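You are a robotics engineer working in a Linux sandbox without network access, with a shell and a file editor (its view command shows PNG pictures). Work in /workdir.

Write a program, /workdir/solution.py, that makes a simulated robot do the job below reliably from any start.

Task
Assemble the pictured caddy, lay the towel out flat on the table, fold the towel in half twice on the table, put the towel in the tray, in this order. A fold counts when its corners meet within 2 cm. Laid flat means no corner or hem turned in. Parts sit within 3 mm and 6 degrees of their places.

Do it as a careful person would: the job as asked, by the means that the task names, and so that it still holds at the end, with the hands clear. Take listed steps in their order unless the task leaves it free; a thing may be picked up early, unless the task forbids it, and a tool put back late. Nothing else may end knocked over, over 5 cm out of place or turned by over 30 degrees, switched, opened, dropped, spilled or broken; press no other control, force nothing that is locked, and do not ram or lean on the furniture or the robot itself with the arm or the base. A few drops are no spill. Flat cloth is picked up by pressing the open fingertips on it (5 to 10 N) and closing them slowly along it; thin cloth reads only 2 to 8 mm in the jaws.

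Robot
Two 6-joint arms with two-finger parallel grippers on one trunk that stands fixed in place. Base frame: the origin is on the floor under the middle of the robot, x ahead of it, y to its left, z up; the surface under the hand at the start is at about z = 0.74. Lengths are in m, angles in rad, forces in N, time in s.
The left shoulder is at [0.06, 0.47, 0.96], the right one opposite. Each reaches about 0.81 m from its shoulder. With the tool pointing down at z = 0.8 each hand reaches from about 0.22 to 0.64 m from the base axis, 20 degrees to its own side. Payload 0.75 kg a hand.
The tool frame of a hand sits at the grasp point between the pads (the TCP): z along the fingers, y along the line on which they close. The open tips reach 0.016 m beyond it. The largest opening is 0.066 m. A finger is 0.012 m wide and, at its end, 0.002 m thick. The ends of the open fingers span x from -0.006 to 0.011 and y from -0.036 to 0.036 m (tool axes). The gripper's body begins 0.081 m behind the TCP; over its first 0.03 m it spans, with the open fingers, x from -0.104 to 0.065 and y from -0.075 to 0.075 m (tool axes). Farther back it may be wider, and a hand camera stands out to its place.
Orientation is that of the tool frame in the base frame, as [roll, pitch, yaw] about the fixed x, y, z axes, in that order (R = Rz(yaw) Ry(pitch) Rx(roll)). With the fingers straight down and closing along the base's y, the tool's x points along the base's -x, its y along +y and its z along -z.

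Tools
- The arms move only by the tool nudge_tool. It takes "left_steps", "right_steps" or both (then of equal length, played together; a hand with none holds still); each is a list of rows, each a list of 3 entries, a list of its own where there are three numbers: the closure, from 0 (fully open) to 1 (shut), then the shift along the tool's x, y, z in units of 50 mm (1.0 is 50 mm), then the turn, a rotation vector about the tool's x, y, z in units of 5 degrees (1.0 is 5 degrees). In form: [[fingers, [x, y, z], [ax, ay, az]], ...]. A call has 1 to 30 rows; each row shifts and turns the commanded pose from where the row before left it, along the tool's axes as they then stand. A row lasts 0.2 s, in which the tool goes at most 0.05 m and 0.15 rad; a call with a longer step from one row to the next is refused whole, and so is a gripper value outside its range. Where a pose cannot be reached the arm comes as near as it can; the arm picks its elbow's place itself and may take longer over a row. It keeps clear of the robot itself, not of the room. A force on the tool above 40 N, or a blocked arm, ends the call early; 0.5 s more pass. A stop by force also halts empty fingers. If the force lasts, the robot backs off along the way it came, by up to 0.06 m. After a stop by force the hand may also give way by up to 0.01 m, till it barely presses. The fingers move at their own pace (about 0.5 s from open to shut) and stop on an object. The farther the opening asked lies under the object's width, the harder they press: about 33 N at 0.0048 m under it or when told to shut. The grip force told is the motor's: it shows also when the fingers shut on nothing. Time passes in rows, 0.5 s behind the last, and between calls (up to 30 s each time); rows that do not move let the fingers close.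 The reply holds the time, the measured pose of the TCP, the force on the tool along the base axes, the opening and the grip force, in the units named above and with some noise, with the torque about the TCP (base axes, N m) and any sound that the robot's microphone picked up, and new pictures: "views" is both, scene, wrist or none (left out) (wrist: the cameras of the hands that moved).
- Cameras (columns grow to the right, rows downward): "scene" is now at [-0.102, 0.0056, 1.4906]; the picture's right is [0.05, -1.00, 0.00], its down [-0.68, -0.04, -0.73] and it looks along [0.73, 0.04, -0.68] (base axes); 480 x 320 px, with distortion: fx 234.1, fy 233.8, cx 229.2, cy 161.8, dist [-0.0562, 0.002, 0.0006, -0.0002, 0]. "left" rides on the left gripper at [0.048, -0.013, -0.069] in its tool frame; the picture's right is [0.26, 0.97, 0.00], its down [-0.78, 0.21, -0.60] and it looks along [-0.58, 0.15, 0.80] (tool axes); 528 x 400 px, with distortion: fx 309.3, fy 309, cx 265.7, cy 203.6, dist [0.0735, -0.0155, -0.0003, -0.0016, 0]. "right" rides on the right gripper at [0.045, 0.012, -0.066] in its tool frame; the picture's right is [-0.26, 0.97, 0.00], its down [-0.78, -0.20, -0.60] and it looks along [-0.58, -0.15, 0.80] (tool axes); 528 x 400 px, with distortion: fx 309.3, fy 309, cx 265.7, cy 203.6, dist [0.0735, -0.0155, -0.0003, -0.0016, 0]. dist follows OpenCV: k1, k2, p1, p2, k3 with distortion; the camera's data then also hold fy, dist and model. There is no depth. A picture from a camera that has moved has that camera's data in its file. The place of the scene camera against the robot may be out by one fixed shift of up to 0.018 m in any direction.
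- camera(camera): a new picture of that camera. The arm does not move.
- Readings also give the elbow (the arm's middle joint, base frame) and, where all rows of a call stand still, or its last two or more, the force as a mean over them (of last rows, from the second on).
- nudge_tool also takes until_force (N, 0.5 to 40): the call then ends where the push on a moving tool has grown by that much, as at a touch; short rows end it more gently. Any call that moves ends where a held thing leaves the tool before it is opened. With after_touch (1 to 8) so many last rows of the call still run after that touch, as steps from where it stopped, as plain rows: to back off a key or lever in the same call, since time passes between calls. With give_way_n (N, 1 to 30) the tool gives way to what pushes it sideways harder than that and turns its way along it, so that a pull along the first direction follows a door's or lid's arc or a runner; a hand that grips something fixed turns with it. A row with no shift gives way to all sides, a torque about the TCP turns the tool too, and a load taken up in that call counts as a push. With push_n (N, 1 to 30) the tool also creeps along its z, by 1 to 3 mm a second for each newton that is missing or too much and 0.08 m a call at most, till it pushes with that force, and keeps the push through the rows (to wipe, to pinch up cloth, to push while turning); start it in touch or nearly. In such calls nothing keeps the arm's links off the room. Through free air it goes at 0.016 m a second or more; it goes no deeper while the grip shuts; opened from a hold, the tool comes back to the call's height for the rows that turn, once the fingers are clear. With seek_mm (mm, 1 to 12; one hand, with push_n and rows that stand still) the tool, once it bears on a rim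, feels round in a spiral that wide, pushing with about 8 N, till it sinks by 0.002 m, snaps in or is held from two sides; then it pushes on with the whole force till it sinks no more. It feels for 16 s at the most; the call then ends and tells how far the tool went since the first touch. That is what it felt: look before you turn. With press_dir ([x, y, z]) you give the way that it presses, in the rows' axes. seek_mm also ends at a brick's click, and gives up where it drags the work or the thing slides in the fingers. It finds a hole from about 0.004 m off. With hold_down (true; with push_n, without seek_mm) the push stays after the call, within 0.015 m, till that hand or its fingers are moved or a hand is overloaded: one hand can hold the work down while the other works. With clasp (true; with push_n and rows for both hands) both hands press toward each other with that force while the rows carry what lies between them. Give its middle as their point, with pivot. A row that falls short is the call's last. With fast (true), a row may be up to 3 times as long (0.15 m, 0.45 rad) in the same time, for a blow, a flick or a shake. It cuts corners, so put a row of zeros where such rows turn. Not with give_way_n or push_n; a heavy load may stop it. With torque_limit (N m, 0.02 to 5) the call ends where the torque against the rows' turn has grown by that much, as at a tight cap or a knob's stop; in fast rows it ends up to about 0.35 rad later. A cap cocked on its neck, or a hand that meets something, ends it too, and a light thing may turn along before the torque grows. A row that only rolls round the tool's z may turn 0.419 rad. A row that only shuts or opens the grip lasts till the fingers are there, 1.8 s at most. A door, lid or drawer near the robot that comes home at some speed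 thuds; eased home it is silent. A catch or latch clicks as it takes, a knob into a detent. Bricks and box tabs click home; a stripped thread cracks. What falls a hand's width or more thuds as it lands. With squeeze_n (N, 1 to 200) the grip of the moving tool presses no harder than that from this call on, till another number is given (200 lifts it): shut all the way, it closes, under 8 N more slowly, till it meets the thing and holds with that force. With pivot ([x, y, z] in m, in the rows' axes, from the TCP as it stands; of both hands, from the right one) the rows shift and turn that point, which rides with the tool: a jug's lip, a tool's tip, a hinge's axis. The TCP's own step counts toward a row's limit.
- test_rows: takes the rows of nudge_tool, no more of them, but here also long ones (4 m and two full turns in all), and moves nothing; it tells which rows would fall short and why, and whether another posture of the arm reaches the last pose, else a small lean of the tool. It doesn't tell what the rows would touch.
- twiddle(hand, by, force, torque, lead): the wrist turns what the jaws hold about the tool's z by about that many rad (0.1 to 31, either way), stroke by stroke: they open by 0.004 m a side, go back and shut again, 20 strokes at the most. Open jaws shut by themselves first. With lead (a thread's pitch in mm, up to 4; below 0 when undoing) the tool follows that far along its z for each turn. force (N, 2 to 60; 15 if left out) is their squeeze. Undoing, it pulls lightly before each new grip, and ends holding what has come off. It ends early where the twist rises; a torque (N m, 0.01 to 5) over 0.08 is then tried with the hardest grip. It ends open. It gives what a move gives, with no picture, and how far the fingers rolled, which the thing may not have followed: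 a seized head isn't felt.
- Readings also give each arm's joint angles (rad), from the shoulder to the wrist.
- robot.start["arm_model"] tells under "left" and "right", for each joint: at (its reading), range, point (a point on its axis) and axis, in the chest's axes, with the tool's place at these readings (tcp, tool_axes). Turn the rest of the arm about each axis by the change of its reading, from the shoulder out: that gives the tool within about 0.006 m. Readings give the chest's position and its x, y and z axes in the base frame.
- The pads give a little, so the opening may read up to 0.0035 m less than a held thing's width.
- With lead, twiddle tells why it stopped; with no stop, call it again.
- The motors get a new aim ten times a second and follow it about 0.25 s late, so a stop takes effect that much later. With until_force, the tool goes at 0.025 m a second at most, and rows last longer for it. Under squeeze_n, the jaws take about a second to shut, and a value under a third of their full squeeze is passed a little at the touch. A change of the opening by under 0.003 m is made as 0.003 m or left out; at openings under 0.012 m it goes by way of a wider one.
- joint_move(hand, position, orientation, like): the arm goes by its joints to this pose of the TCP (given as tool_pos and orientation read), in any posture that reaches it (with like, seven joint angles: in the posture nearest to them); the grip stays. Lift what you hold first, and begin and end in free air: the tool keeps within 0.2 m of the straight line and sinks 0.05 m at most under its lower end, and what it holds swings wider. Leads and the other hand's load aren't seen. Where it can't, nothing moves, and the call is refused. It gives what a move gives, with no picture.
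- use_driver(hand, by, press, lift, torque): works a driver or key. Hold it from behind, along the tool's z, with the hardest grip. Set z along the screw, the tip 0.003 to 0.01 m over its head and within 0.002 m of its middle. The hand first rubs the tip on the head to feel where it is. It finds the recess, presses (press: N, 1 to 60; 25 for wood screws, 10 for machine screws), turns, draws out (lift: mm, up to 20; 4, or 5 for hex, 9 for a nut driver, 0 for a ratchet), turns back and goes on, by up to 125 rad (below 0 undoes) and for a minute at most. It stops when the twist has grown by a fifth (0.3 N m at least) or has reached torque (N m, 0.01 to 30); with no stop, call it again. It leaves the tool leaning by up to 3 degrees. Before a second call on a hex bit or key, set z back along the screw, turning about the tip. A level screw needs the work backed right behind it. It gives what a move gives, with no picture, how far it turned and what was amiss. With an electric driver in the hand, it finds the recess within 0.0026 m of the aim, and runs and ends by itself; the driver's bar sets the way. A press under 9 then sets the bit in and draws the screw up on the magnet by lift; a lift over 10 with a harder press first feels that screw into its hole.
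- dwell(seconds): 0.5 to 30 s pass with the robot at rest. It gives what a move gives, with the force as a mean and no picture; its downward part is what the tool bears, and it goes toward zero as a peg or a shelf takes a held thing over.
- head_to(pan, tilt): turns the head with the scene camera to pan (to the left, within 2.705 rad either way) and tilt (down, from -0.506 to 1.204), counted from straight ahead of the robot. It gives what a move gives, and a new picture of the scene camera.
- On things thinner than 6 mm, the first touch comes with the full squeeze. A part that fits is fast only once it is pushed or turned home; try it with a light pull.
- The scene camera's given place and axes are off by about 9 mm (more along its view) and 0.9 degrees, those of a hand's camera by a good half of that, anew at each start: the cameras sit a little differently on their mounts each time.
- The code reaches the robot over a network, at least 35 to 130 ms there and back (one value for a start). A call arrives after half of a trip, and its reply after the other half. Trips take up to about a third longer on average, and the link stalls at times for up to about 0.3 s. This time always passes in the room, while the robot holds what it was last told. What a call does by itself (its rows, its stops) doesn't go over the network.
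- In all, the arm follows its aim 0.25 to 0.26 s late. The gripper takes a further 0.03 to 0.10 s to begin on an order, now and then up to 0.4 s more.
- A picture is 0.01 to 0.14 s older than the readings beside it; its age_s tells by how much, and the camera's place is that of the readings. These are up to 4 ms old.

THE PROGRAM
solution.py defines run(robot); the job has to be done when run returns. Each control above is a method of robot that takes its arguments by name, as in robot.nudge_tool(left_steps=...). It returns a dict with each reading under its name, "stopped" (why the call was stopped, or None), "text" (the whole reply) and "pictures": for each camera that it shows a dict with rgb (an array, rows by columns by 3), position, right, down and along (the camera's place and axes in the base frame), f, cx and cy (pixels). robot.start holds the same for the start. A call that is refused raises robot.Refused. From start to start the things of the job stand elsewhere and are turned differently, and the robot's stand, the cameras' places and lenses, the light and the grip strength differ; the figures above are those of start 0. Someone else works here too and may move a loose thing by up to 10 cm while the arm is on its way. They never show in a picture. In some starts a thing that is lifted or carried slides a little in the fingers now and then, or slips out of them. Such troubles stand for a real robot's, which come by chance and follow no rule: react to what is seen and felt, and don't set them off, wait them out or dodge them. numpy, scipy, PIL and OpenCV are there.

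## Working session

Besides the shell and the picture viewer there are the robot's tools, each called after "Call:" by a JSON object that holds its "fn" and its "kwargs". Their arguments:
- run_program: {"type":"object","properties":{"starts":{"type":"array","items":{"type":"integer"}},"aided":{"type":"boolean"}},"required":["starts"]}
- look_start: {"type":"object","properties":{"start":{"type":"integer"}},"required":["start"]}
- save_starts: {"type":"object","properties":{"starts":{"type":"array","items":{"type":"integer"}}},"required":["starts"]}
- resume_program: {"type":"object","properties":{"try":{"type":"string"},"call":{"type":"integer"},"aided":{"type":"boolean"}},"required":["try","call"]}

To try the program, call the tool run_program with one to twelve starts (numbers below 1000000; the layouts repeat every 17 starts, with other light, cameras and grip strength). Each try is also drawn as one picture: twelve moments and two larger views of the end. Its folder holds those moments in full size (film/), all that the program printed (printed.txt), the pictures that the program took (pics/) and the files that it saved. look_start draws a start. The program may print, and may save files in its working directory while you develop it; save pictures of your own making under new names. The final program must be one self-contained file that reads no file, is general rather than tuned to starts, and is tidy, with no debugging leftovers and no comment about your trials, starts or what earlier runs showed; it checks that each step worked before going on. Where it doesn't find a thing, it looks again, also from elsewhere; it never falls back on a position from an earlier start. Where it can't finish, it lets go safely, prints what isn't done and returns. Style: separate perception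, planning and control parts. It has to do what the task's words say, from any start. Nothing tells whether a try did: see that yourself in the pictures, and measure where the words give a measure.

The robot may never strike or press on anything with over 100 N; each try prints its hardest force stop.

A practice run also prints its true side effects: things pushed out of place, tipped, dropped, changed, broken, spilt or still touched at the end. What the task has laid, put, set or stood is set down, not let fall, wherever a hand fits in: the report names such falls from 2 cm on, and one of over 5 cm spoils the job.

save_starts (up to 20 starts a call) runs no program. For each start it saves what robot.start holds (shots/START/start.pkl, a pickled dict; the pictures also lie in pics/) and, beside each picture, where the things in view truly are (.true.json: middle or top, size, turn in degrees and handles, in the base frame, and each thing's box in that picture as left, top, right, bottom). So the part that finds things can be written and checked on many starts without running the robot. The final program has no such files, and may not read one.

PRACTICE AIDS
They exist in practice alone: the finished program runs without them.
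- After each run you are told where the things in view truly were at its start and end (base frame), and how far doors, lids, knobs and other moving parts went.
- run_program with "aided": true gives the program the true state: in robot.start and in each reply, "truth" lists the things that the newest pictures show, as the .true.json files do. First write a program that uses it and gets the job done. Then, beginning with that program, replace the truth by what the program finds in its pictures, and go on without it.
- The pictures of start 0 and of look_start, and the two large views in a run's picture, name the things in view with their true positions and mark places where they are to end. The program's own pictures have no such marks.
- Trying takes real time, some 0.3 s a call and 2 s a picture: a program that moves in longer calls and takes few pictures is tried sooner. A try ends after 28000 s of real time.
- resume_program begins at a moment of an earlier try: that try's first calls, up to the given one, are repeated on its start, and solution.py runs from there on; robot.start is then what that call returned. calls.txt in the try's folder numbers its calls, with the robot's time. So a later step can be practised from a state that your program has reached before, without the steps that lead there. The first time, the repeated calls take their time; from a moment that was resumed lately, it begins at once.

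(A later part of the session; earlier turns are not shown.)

```bash
cd /workdir; wc -l src/*.py dev/*.py dev/exp/*.py 2>/dev/null | tail -100 | head -30; cat src/42_cloth.py
```

```text
    40 dev/fing2.py
    86 dev/fit0.py
    49 dev/fit1.py
    52 dev/fit2.py
    34 dev/g.py
     8 dev/last.py
  2573 dev/lib.py
    14 dev/mont.py
    13 dev/sc.py
     5 dev/sub.py
    17 dev/t.py
     8 dev/t10.py
     9 dev/t11.py
    11 dev/t12.py
    12 dev/t13.py
    11 dev/t14.py
    11 dev/t15.py
    10 dev/t16.py
    10 dev/t17.py
     9 dev/t18.py
    12 dev/t19.py
    15 dev/t2.py
    15 dev/t20.py
    15 dev/t21.py
     9 dev/t22.py
     9 dev/t23.py
    12 dev/t24.py
    17 dev/t25.py
    20 dev/t26.py
    19 dev/t27.py
# ======================================================================================
# Control: handling cloth
# ======================================================================================

PINCH_FORCE = 7.0
FRICTION_READING = 4.5  # what the joints' friction adds to the reading of a downward push

# How a pinch is made, by the number of layers: the opening, the tilt that brings the outer finger to
# the table, the way that the hand goes as it shuts, and the least that the jaws read with all in them.
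Bite = collections.namedtuple("Bite", "opening tilt sweep thinnest")
BITES = {1: Bite(0.03, 0.04, 0.0, 0.001), 2: Bite(0.032, 0.1, 0.024, 0.001), 4: Bite(0.04, 0.16, 0.028, 0.0035)}


def press_down(rig, poses, opening, force=PINCH_FORCE):
    """Sets the fingers of some arms down at their poses, till each bears on the table with a force."""
    motions = []
    for arm, tool in poses.items():
        motion = arm.plan().line(shifted(tool, 0.025 * UP), opening=opening).line(shifted(tool, 0.002 * UP), 0.04)
        motions.append(motion.wait(1, press=force + 3).wait(1))
    for _ in range(4):
        rig.play(*motions)
        missing = {motion.arm: force + FRICTION_READING - motion.arm.read("mean force")[2] for motion in motions}
        motions = [arm.plan().wait(1, press=arm.press + 0.7 * lack).wait(1) for arm, lack in missing.items() if lack > 1.5]
        if not motions:
            return


def sweeping(arm, tool, opening, press):
    """A motion that shuts the fingers of a tilted hand so that the higher one stays where it presses
    on the cloth, while the lower one sweeps over the table and turns the edge up against it."""
    side, tilt = np.sign(tool[2, 1]), abs(tool[2, 1])
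    arm.opening = width = arm.width
    start, motion = arm.tool, arm.plan().wait(1, press=press)
    pivot, axis = apply(start, [0, side * width / 2, FINGER_TIP]), unit(np.cross(side * tool[:3, 1], UP))
    for gap in np.linspace(width, 0, int(width / 0.005) + 2)[1:]:
        more = tilt * opening * (1 / max(gap, opening / 2) - 1 / max(width, opening / 2))
        rotation = turn(more * axis) @ start[:3, :3]
        motion.line(pose(rotation, pivot - rotation @ [0, side * gap / 2, FINGER_TIP]), rows=1, opening=gap)
    return motion


def pinch(rig, poses, layers=1):
    """Presses the open fingers of some arms down astride an edge of the cloth, shuts them slowly
    and eases off. Cloth that slides on the fingers meanwhile ends a call, which is then taken up again."""
    opening, _, sweep, _ = BITES[layers]
    press_down(rig, poses, opening)
    presses = {arm: arm.press for arm in poses}
    for _ in range(4 if sweep else 0):
        with contextlib.suppress(Stopped):
            if sweeps := [sweeping(arm, tool, opening, presses[arm]) for arm, tool in poses.items() if arm.width > 0.012]:
                rig.play(*sweeps)
            break
    rig.grip(list(poses), 0.0, 1 if sweep else 4)
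    lifted = {arm: shifted(arm.tool, 0.012 * UP) for arm in poses}
    for _ in range(2):
        with contextlib.suppress(Stopped):
            return rig.play(*[arm.plan().wait(1, press=0).line(tool, 0.06) for arm, tool in lifted.items()])


def carry(rig, routes, speed=0.15, rotations=None, rows=None, **options):
    """Takes the fingertips of some arms through their routes' places, in step. `rotations` lists
    for an arm the tool's rotation at each place, and `rows` the length of each leg. Fails if cloth
    is lost on the way."""
    motions, holding = [arm.plan() for arm in routes], [arm for arm in routes if arm.holds]
    for leg, places in enumerate(zip(*routes.values())):
        wanted = [rotations[arm][leg] if rotations else pointing_down(upright_yaw(arm.tool)) for arm in routes]
        seconds = max(max(length(place - fingertips(motion.tool)) / speed, motion.turn_to(place, rotation) / 0.7)
                      for motion, place, rotation in zip(motions, places, wanted))
        for motion, place, rotation in zip(motions, places, wanted):
            motion.carry(place, rows[leg] if rows else int(seconds / ROW_TIME) + 1, rotation)
    views = rig.play(*motions, **options)
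    if not all(arm.holds for arm in holding):
        raise Failure("the towel slipped out of the fingers")
    return views


def release(rig, arms, opening=0.03):
    """Opens the fingers and draws them up."""
    rig.grip(arms, opening, 1)
    shift_hands(rig, arms, 0.06 * UP)


def shift_hands(rig, arms, shift, speed=0.15):
    carry(rig, {arm: [arm.tips + shift] for arm in arms}, speed, {arm: [arm.tool[:3, :3]] for arm in arms})


def smooth_out(rig, arms, outward):
    """Lets go of an edge so that the fingers lay down what has stood up between them."""
    rig.grip(arms, 0.014, 1)
    routes = {}
    for arm in arms:
        places = [arm.tips + way * outward + 0.002 * UP for way in (0.025, 0.018, 0.01)]
        routes[arm] = [next((place for place in places if reaching(arm.model, place, arm.tool[:3, :3]) is not None), arm.tips)]
    carry(rig, routes, 0.05, {arm: [arm.tool[:3, :3]] for arm in arms})
    shift_hands(rig, arms, 0.06 * UP)


def drag(rig, paths, rotations):
    """Slides cloth over what it lies on, with the shut fingers of some arms pressed on it.
    The paths list a place for each row."""
    starts = {arm: arm.model.tool(arm.plan().reach(path[0], rotations[arm])) for arm, path in paths.items()}
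    rig.play(*[arm.plan().goto(shifted(tool, 0.05 * UP), opening=0.0) for arm, tool in starts.items()])
    press_down(rig, starts, 0.0, 4.0)
    motions = []
    for arm, path in paths.items():
        motion, sunk = arm.plan(), arm.tips[2] - path[0][2]
        for place in path[1:]:
            joints = reaching(arm.model, place + sunk * UP, rotations[arm], motion.steps[-1][0])
            motion.add([motion.steps[-1][0] if joints is None else joints])
        motions.append(motion.wait(1, press=0))
    rig.play(*motions)
    release(rig, list(paths), 0.0)
    rig.grip(list(paths), OPENING, 1)
```

```bash
cd /workdir; cat src/54_towel.py
```

```text
# ======================================================================================
# The task: the towel
# ======================================================================================

ROUNDS = 24
OFF_CLOTH = 0.006   # how far beyond an edge the outer finger is set down
INSET = 0.017       # how far from its end a hem is pinched
IN_FINGERS = 0.02   # about so much of an edge stands up between the fingers
HANG = TOWEL_WIDTH - IN_FINGERS

# The yaws of the left and the right hand on a hem, by the way that their cameras face. A hand is
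# slimmer on its camera's side: it can lean farther that way, and come nearer to the other hand.
OUTWARD, RIGHTWARD, LEFTWARD = (-np.pi / 2, np.pi / 2), (np.pi / 2, np.pi / 2), (-np.pi / 2, -np.pi / 2)


def apart(span, facing):
    """How far each hand leans away from the other if their fingers are this near to each other."""
    lean = float(np.clip(10 * (0.195 - span), 0, 0.55))
    return lean * (facing == LEFTWARD), lean * (facing == RIGHTWARD)


class TowelHands:
    """The ways in which the two hands look at the towel, take it, carry it and let it go."""

    def __init__(self, place):
        self.place, self.rig = place, place.rig
        self.arms = self.left, self.right = place.rig.left, place.rig.right
        self.lane = Lane(place.near_edge, place.left_edge, place.tray)
        self.facing = OUTWARD

    @property
    def span(self):
        return length(self.left.tips - self.right.tips)

    def outline(self):
        return Outline([self.rig.look()], self.lane.chart, self.place)

    def survey(self):
        self.place.rest(*self.arms)
        return self.outline()

    def close_up(self, view, place):
        return Outline([view], Chart(place - 0.12, place + 0.12, 0.001), self.place)

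    def look_closely(self, poses):
        """Outlines that some hands see from just behind their poses."""
        motions = [arm.plan().swing(backed_off(arm.model, tool, 0.12), 0.25, opening=OPENING) for arm, tool in poses.items()]
        return [self.close_up(view, fingertips(tool)) for view, tool in zip(self.rig.play(*motions, look=True), poses.values())]

    def edge_pinch(self, arm, outline, inner, axis, widest, layers=1, **limits):
        """The pose that has the outer finger on the table beside the cloth, for a line through `inner`."""
        options, bite = [], BITES[layers]
        for cost, way in swerves(axis, widest):
            fingers = outline.border(inner, way) + np.outer([-OFF_CLOTH, bite.opening - OFF_CLOTH], heading(way)[:2])
            if self.place.bare(fingers, 0.018).all():
                options.append((cost, fingers.mean(0), way))
        return pinch_pose(arm.model, options, TABLE + 0.0005 * layers, bite.tilt, bite.sweep, **limits)

    def tip_pinch(self, arm, tip, outline):
        return self.edge_pinch(arm, outline, tip.inside(0.024), tip.inward, 1.5)

    def can_take(self, arm, tip, outline):
        with contextlib.suppress(Failure):
            return self.tip_pinch(arm, tip, outline) is not None
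        return False

    def take_tip(self, arm, tip, outline):
        """Pinches up a tip of the towel."""
        for _ in range(3):
            outline, = self.look_closely({arm: self.tip_pinch(arm, tip, outline)})
            tip = outline.tip_toward(tip.inward + np.pi, tip.place, 0.05)
            pinch(self.rig, {arm: self.tip_pinch(arm, tip, outline)})
            if arm.holds:
                return
        raise Failure("a tip of the towel could not be pinched up")

    def take_side(self, outline, corners, layers=1, facing=OUTWARD):
        """Pinches up the near side of the towel at its left and right corner. Returns where these lay."""
        yaw = bearing(corners[0] - corners[1]) - np.pi / 2
        inward = {self.left: yaw - np.pi / 2, self.right: yaw + np.pi / 2}
        corners, outlines = dict(zip(self.arms, corners)), dict.fromkeys(self.arms, outline)
        self.facing, yaws = facing, dict(zip(self.arms, yaw + np.array(facing)))
        leans = dict(zip(self.arms, apart(length(corners[self.left] - corners[self.right]) - 2 * INSET, facing)))

        def grasp(arm):
            inset = INSET + 0.008 * (layers > 1 and arm is self.right)
            inner = corners[arm] + (INSET * heading(yaw) + inset * heading(inward[arm]))[:2]
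            return self.edge_pinch(arm, outlines[arm], inner, yaw, 0.6, layers, like=yaws[arm], least_lean=leans[arm] or -0.75)

        for _ in range(3):
            arms = [arm for arm in self.arms if not arm.holds]
            outlines.update(zip(arms, self.look_closely({arm: grasp(arm) for arm in arms})))
            for arm in arms:
                corners[arm] = outlines[arm].corner(corners[arm], yaw + np.pi, inward[arm] + np.pi)
            pinch(self.rig, {arm: grasp(arm) for arm in arms}, layers)
            if missed := [arm for arm in self.arms if arm.width < BITES[layers].thinnest]:
                smooth_out(self.rig, missed, -heading(yaw))
            else:
                return np.array(list(corners.values()))
        raise Failure("a side of the towel could not be pinched up")

    def along(self, stations, middle, span):
        """Places for both hands at stations (ahead, height) of the lane."""
        return [[self.lane.at(ahead, middle + side * span / 2, height) for side in (1, -1)] for ahead, height in stations]

    def carry_both(self, pairs, speed=0.15, landing=False, first=None, **options):
        """Carries a hem through pairs of places for the left and the right hand. For a landing,
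        the fingertips end level."""
        routes, rotations = dict(zip(self.arms, zip(*pairs))), {}
        for arm, facing, lean in zip(self.arms, self.facing, apart(self.span, self.facing)):
            yaws = [bearing(a - b) - np.pi / 2 + facing for a, b in pairs]
            rotations[arm] = [pointing_down(yaw, lean, yaw) for yaw in yaws]
            if first:
                rotations[arm][:1] = first[arm]
            if landing:
                end = routes[arm][-1]
                ways = [(cost, end, way) for cost, way in swerves(yaws[-1] + np.pi / 2, 0.7)]
                rotations[arm][-1] = pinch_pose(arm.model, ways, end[2], like=yaws[-1], least_lean=lean or -0.75)[:3, :3]
        return carry(self.rig, routes, speed, rotations, **options)

    def farthest(self, across, height):
        """How far ahead in the lane the right hand gets."""
        rotation = pointing_down(self.lane.yaw + np.pi / 2)
        for ahead in np.arange(0.34, 0.1, -0.005):
            joints = reaching(self.right.model, self.lane.at(ahead, across, height), rotation)
            if joints is not None and stretch(joints) < 0.593:
                return ahead
        return 0.1

    def let_go(self):
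        """Lowers whatever the hands hold onto the free table and takes them away."""
        holding = [arm for arm in self.arms if arm.holds and arm.tips[2] > TABLE + 0.05]
        with contextlib.suppress(Failure):
            if len(holding) == 2:
                self.carry_both(self.along([(0.08, 0.4), (0.2, 0.04)], 0.2, min(self.span, 0.4)))
            elif holding:
                arm, (ahead, across) = holding[0], (0.3, 0.24) if self.left.holds else (0.15, 0.1)
                route = [point(arm.tips, TABLE + 0.45), self.lane.at(0.13, across, 0.5), self.lane.at(ahead, across, 0.04)]
                carry(self.rig, {arm: route})
        low = [arm for arm in self.arms if arm.opening < OPENING or arm.tips[2] < TABLE + 0.1]
        if low:
            release(self.rig, low, OPENING)
        self.place.rest(*self.arms)


class Spreading(TowelHands):
    """Takes the towel from a heap to lying flat, with a long hem near the robot."""

    def free_corner(self, outline):
        """The tip of the heap that looks most like a corner of the towel, and the outline that shows it."""
        middle = point(outline.contour.mean(0), TABLE)
        views = [self.rig.look()] + self.place.survey(self.left, [middle], middle + [-0.1, -0.05, 0.36],
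                                                      middle + [0.03, 0.08, 0.42], 2)
        outline = Outline(views, self.lane.chart, self.place)
        tips = sorted(outline.tips(0.04, 2.6), key=lambda tip: abs(tip.angle - np.pi / 2) + 150 * tip.roughness
                      - 6 * length(tip.place - middle[:2]))
        for tip in tips:
            if self.can_take(self.left, tip, outline):
                return tip, outline
        raise Failure("the towel shows no tip to take it by")

    def trail(self):
        """Hangs the towel from the left hand and trails it over the table, till its tail lies where
        the right hand can take it. Returns the tail, and the outline that shows it."""
        arm, lane, way = self.left, self.lane, heading(0.25)
        start, run = lane.at(-0.01, 0.03), 0.37
        for _ in range(4):
            carry(self.rig, {arm: [arm.tips + 0.12 * UP]}, 0.2, {arm: [arm.tool[:3, :3]]})
            hanging = arm.plan().reach(start + 0.57 * UP, pointing_down(bearing(way) - np.pi / 2))
            self.rig.play(arm.plan().swing(hanging, 0.25).wait(2))
            carry(self.rig, {arm: [start + ahead * way + height * UP for ahead, height in ((0.05, 0.55), (0.21, 0.43), (run, 0.36))]})
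            outline = self.outline()
            tail = outline.tip_toward(bearing(-way))
            if self.hangs_short(tail) or self.can_take(self.right, tail, outline):
                return tail, outline
            miss = [0.08, 0.05] - lane.local(tail.place)
            start, run = start + np.clip(miss[1], -0.04, 0.06) * heading(lane.yaw + np.pi / 2), run + np.clip(miss[0], -0.04, 0.06)
        raise Failure("the towel's tail did not come within reach")

    def hangs_short(self, tail):
        """The tail of a hanging towel is a corner, and it lies far off only if the hand holds one too."""
        return length(tail.place - self.left.tips[:2]) < 0.22

    def take_diagonal(self, tip, outline):
        """Takes one corner with the left hand and the opposite one with the right."""
        for _ in range(3):
            self.take_tip(self.left, tip, outline)
            tip, outline = self.trail()
            if not self.hangs_short(tip):
                return self.take_tip(self.right, tip, outline)
            carry(self.rig, {self.left: [self.lane.at(0.4, 0.24, 0.03)]})
            release(self.rig, [self.left])
        raise Failure("no corner of the towel was caught")

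    def lay_diagonal(self, middle):
        """Lays the towel down doubled along its diagonal, so that its other two corners lie out as
        peaks. Returns the outline."""
        span, height = 0.49, 0.09
        far = min(0.28, self.farthest(middle - span / 2, height) - 0.03)
        self.carry_both(self.along([(0.12, 0.3), (0.0, 0.31), (0.1, 0.25), (far - 0.07, 0.17), (far, height)], middle, span))
        outline = self.outline()
        lack = 0.035 - self.lane.local(outline.tip_toward(self.lane.yaw + np.pi).place)[0]
        if lack > 0.01:
            self.carry_both(self.along([(far, height + 1.3 * lack), (far, height)], middle, span))
            outline = self.outline()
        return outline

    def upper_peak(self, outline):
        """Of the peaks of the doubled towel, the one that no cloth lies on."""
        hands = self.lane.local((self.left.tips + self.right.tips) / 2)
        peaks = [tip for tip in outline.tips(0.07, 2.2) if np.cos(tip.inward - self.lane.yaw) > 0.4
                 and self.lane.local(tip.place)[0] < hands[0] - 0.07 and abs(self.lane.local(tip.place)[1] - hands[1]) < 0.21]
        peaks = sorted(sorted(peaks, key=lambda tip: tip.place[0])[:2], key=lambda tip: -tip.place[1])
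        if not peaks:
            raise Failure("the towel did not open along its diagonal")
        return peaks[0 if len(peaks) == 1 or uppermost_peak(outline, *peaks) else 1]

    def take_long_hem(self):
        """From the diagonal to a long hem: the hand that is nearer to the upper peak lets go and
        takes that. Returns how far the hands may then part."""
        self.facing = OUTWARD
        self.carry_both([[self.lane.at(0.2, 0.33, 0.4), self.lane.at(0.06, -0.02, 0.26)]], 0.2)
        middle = np.clip(0.25 - self.lane.frame[1, 3], 0.15, 0.2)
        for shift in (0.0, 0.04):
            outline = self.lay_diagonal(middle - shift)
            hem = Hem(outline, self.lane.yaw)
            if hem.length > 0.42 and self.lane.local(hem.corners.mean(0))[0] < 0.13:
                return 0.43
            peak = self.upper_peak(outline)
            arm, other = sorted(self.arms, key=lambda arm: length(arm.tips[:2] - peak.place))
            if self.can_take(arm, peak, outline):
                ahead, across = self.lane.local(arm.tips)
                carry(self.rig, {arm: [self.lane.at(ahead - 0.04, np.clip(across, 0.0, 0.41), 0.03)]})
                release(self.rig, [arm])
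                self.take_tip(arm, peak, outline)
                return min(0.42, length(arm.tips - other.tips) + 0.02)
        raise Failure("the towel's upper peak did not come within reach")

    def turn_hem_in(self, span):
        """Lays the towel, held by a long hem, so that its free hem lies near the robot."""
        middle = TOWEL_LENGTH / 2
        far = min(0.26, self.farthest(middle - span / 2, 0.05))
        above = self.along([(0.12, HANG + 0.06)], middle, span)[0]
        self.carry_both([[point(arm.tips + 0.3 * (place - arm.tips), TABLE + 0.17) for arm, place in zip(self.arms, above)],
                         above] + self.along([(0.04, HANG + 0.06)], middle, span), 0.2)
        self.carry_both(self.along([(0.05, HANG + 0.01), (0.13, 0.25), (far, 0.14), (far, 0.05)], middle, span))
        release(self.rig, self.arms)

    def fling_flat(self, span):
        """Swings the hanging towel out, lands its free hem far away and draws it flat toward the robot."""
        middle, height = TOWEL_LENGTH / 2, HANG + 0.035
        far = min(0.33, self.farthest(middle - span / 2, height))
        self.carry_both(self.along([(0.11, 0.16), (far - 0.19, height)], middle, span), 0.2)
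        self.carry_both(self.along([(far - 0.19, height), (far, height), (far, height - 0.01), (far - 0.04, 0.27), (0.19, 0.15)],
                                   middle, span), rows=(4, 2, 1, 1, 3), fast=True)
        self.carry_both(self.along([(0.08, 0.035), (0.055, 0.005)], middle, span), 0.12, landing=True)
        smooth_out(self.rig, self.arms, -heading(self.lane.yaw))

    def lay_flat(self, anew=False):
        """Works on the towel till it lies flat; returns its sheet. A fling smooths all but the hem
        that is held, so a faulty near hem is first turned away from the robot."""
        moves = []
        for _ in range(ROUNDS):
            try:
                outline = self.survey()
                if lies_as(sheet := Sheet(outline), TOWEL_LENGTH, TOWEL_WIDTH):
                    return sheet
                hem = Hem(outline, self.lane.yaw)
                spread = outline.area > (0.33 if hem.neat else 0.45) * TOWEL_LENGTH * TOWEL_WIDTH and 0.36 < hem.length < 0.51
                if anew or not spread or moves.count("turn") == 3 or len(moves) == 7:
                    anew, moves = False, []
                    self.take_diagonal(*self.free_corner(outline))
                    self.turn_hem_in(self.take_long_hem())
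                    continue
                moves.append("fling" if hem.neat and moves[-2:] != ["fling"] * 2 else "turn")
                self.take_side(outline, hem.corners)
                span = min(self.span + 0.008, TOWEL_LENGTH - 2 * INSET - 0.003)
                self.fling_flat(span) if moves[-1] == "fling" else self.turn_hem_in(span)
            except Failure as failure:
                report(failure)
                self.let_go()
        raise Failure("the towel could not be laid flat")


def report(failure):
    print("trying again:", failure)


def lies_as(sheet, across, ahead):
    """Whether the sheet is a neat rectangle of this size."""
    return (np.abs(sheet.sides - [across, ahead] * 2).max() < 0.022 and sheet.flaw < 0.018
            and all(abs(tip.angle - np.pi / 2) < 0.45 and tip.bluntness < 0.008 for tip in sheet.tips))


class Folding(TowelHands):
    """Folds the flat towel twice and puts it in the tray."""

    def draw_in(self, half, middle, span):
        """Lifts the held side till the far one has come within the right hand's reach. Returns how
        far ahead the far side then lies."""
        limit = self.farthest(middle - span / 2, 0.007) + IN_FINGERS
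        far = min(0.035 + half, limit - 0.02)
        hands, lift = far - half - 0.02, 1.4 * half - 0.024
        self.carry_both(self.along([(hands, 0.4 * lift)], middle, span))
        for _ in range(3):
            self.carry_both(self.along([(hands, lift), (hands, half - 0.04)], middle, span))
            edge = self.outline().edge(self.lane.at(far, middle), self.lane.yaw, span / 2, 0.07)
            found = self.lane.local(crossing(edge, (self.lane.at(0, middle - span / 2)[:2], heading(self.lane.yaw)[:2])))[0]
            if found < limit:
                return found
            lift += found - far
        raise Failure("the towel's far side did not come within reach")

    def fold(self, sheet, layers):
        """Lays the near side on the far one."""
        half = (TOWEL_WIDTH if layers == 1 else TOWEL_LENGTH) / 2
        corners = self.take_side(sheet.outline, sheet.corners[:2], layers, OUTWARD if layers == 1 else RIGHTWARD)
        tips = np.array([arm.tips[:2] for arm in self.arms])
        insets = (tips - corners) @ heading(sheet.yaw + np.pi / 2)[:2]
        middle, span = self.lane.local(tips.mean(0))[1], self.span - 0.002
        far = self.draw_in(half, middle, span)
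        views = [self.rig.look()]
        self.carry_both(self.along([(far - 0.12, 0.075)], middle, span), 0.12)
        guesses = np.array(self.along([(far, 0)], middle, sheet.sides[2])[0])[:, :2]
        goals = Outline(views + [self.rig.look()], self.lane.chart, self.place).far_corners(guesses, self.lane.yaw)
        across = unit(goals[0] - goals[1])
        ahead = np.array([across[1], -across[0]])
        goals += np.outer(insets, across) - (IN_FINGERS + 0.004) * ahead
        self.carry_both([[point(goal - back * ahead, TABLE + height) for goal in goals]
                         for back, height in ((0.025, 0.035), (0.0, 0.004 + 0.003 * layers))], 0.1, landing=True)
        smooth_out(self.rig, self.arms, point(ahead, 0))

    def turn_round(self, sheet, spots, goal, rotations):
        """Turns the towel on the table clockwise by a quarter turn, with the hands pressed on two
        spots of it (counted from its middle). The right hand goes straight to its goal."""
        start = point(sheet.corners.mean(0), TABLE) + rot_z(sheet.yaw) @ point(spots[1], 0)
        shares = np.linspace(0, 1, 25)
        rights = [start + share * (goal - start) + 0.004 * UP for share in shares]
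        yaws = sheet.yaw + shares * (self.lane.yaw - np.pi / 2 - sheet.yaw)
        levers = [rot_z(yaw) @ point(np.subtract(*spots), 0) for yaw in yaws]
        drag(self.rig, {self.left: np.add(rights, levers), self.right: rights}, dict(zip(self.arms, rotations)))

    def turn_strip(self, sheet):
        """Turns the once folded towel lengthwise. The left hand presses as near to its end as it
        can follow, and the towel ends as far left as the right hand can fold it."""
        border = next((across for across in np.arange(0.12, 0.01, -0.01) if self.farthest(across + INSET, 0.007) > 0.255), 0.01)
        goal, rotation = self.lane.at(0.07, border + 0.047), pointing_down(-0.6)
        for lever in np.arange(0.38, 0.25, -0.005):
            joints = reaching(self.left.model, goal + rot_z(self.lane.yaw) @ [lever, 0.035, 0], rotation)
            if joints is not None and stretch(joints) < 0.594:
                break
        self.turn_round(sheet, ([0.0, lever - 0.19], [0.035, -0.19]), goal, (rotation, pointing_down(1.3)))

    def turn_packet(self, sheet):
        """Turns the twice folded towel so that its open long side lies near the robot."""
        self.turn_round(sheet, ([-0.08, 0.055], [0.045, -0.055]), self.lane.at(0.07, 0.1),
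                        (pointing_down(1.3), pointing_down(1.3, 0.5, 1.3)))

    def put_in_tray(self, sheet):
        """Lifts the folded towel by its open long side, turns it along the tray, swings its closed
        side over to the tray's right wall and lays it down from there."""
        self.take_side(sheet.outline, sheet.corners[:2], 4, LEFTWARD)
        tray, span, height = self.place.tray.pose(), self.span - 0.002, TOWEL_WIDTH / 2 + 0.03
        ahead, middle = self.lane.local((self.left.tips + self.right.tips) / 2)
        self.carry_both(self.along([(ahead + 0.025, 0.07), (ahead + 0.08, height)], middle, span), 0.1)

        def over(y, z):
            """Places over the tray, as near to these as both hands get."""
            pairs = ([apply(tray, [side * span / 2 - 0.012, each, z]) for side in (-1, 1)] for each in np.arange(y, y + 0.12, 0.005))
            if (pair := next(filter(self.within_reach, pairs), None)) is None:
                raise Failure("the tray is out of reach")
            return np.array(pair)

        far = over(-0.05, height)
        start = far + 0.13 * tray[:3, 1]
        self.carry_both(wheeling([arm.tips for arm in self.arms], start))
        leaning = {arm: [arm.model.tool(arm.plan().reach(place, pointing_down(self.place.tray.yaw)))[:3, :3]]
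                   for arm, place in zip(self.arms, (start + far) / 2)}
        carry(self.rig, {arm: [place] for arm, place in zip(self.arms, start)}, rotations=leaning)
        self.carry_both([start, far, over(-0.05, height - 0.065), over(0.02, 0.06)], rows=(3, 1, 1, 2), fast=True, first=leaning)
        self.carry_both([over(0.045, 0.03), over(0.06, 0.012)], 0.1)
        smooth_out(self.rig, self.arms, tray[:3, 1])

    def within_reach(self, pair):
        yaw = bearing(pair[0] - pair[1]) - np.pi / 2
        postures = [reaching(arm.model, place, pointing_down(yaw + facing)) for arm, place, facing in zip(self.arms, pair, self.facing)]
        return all(joints is not None and stretch(joints) < 0.59 and joints[4] > 0.3 for joints in postures)
```

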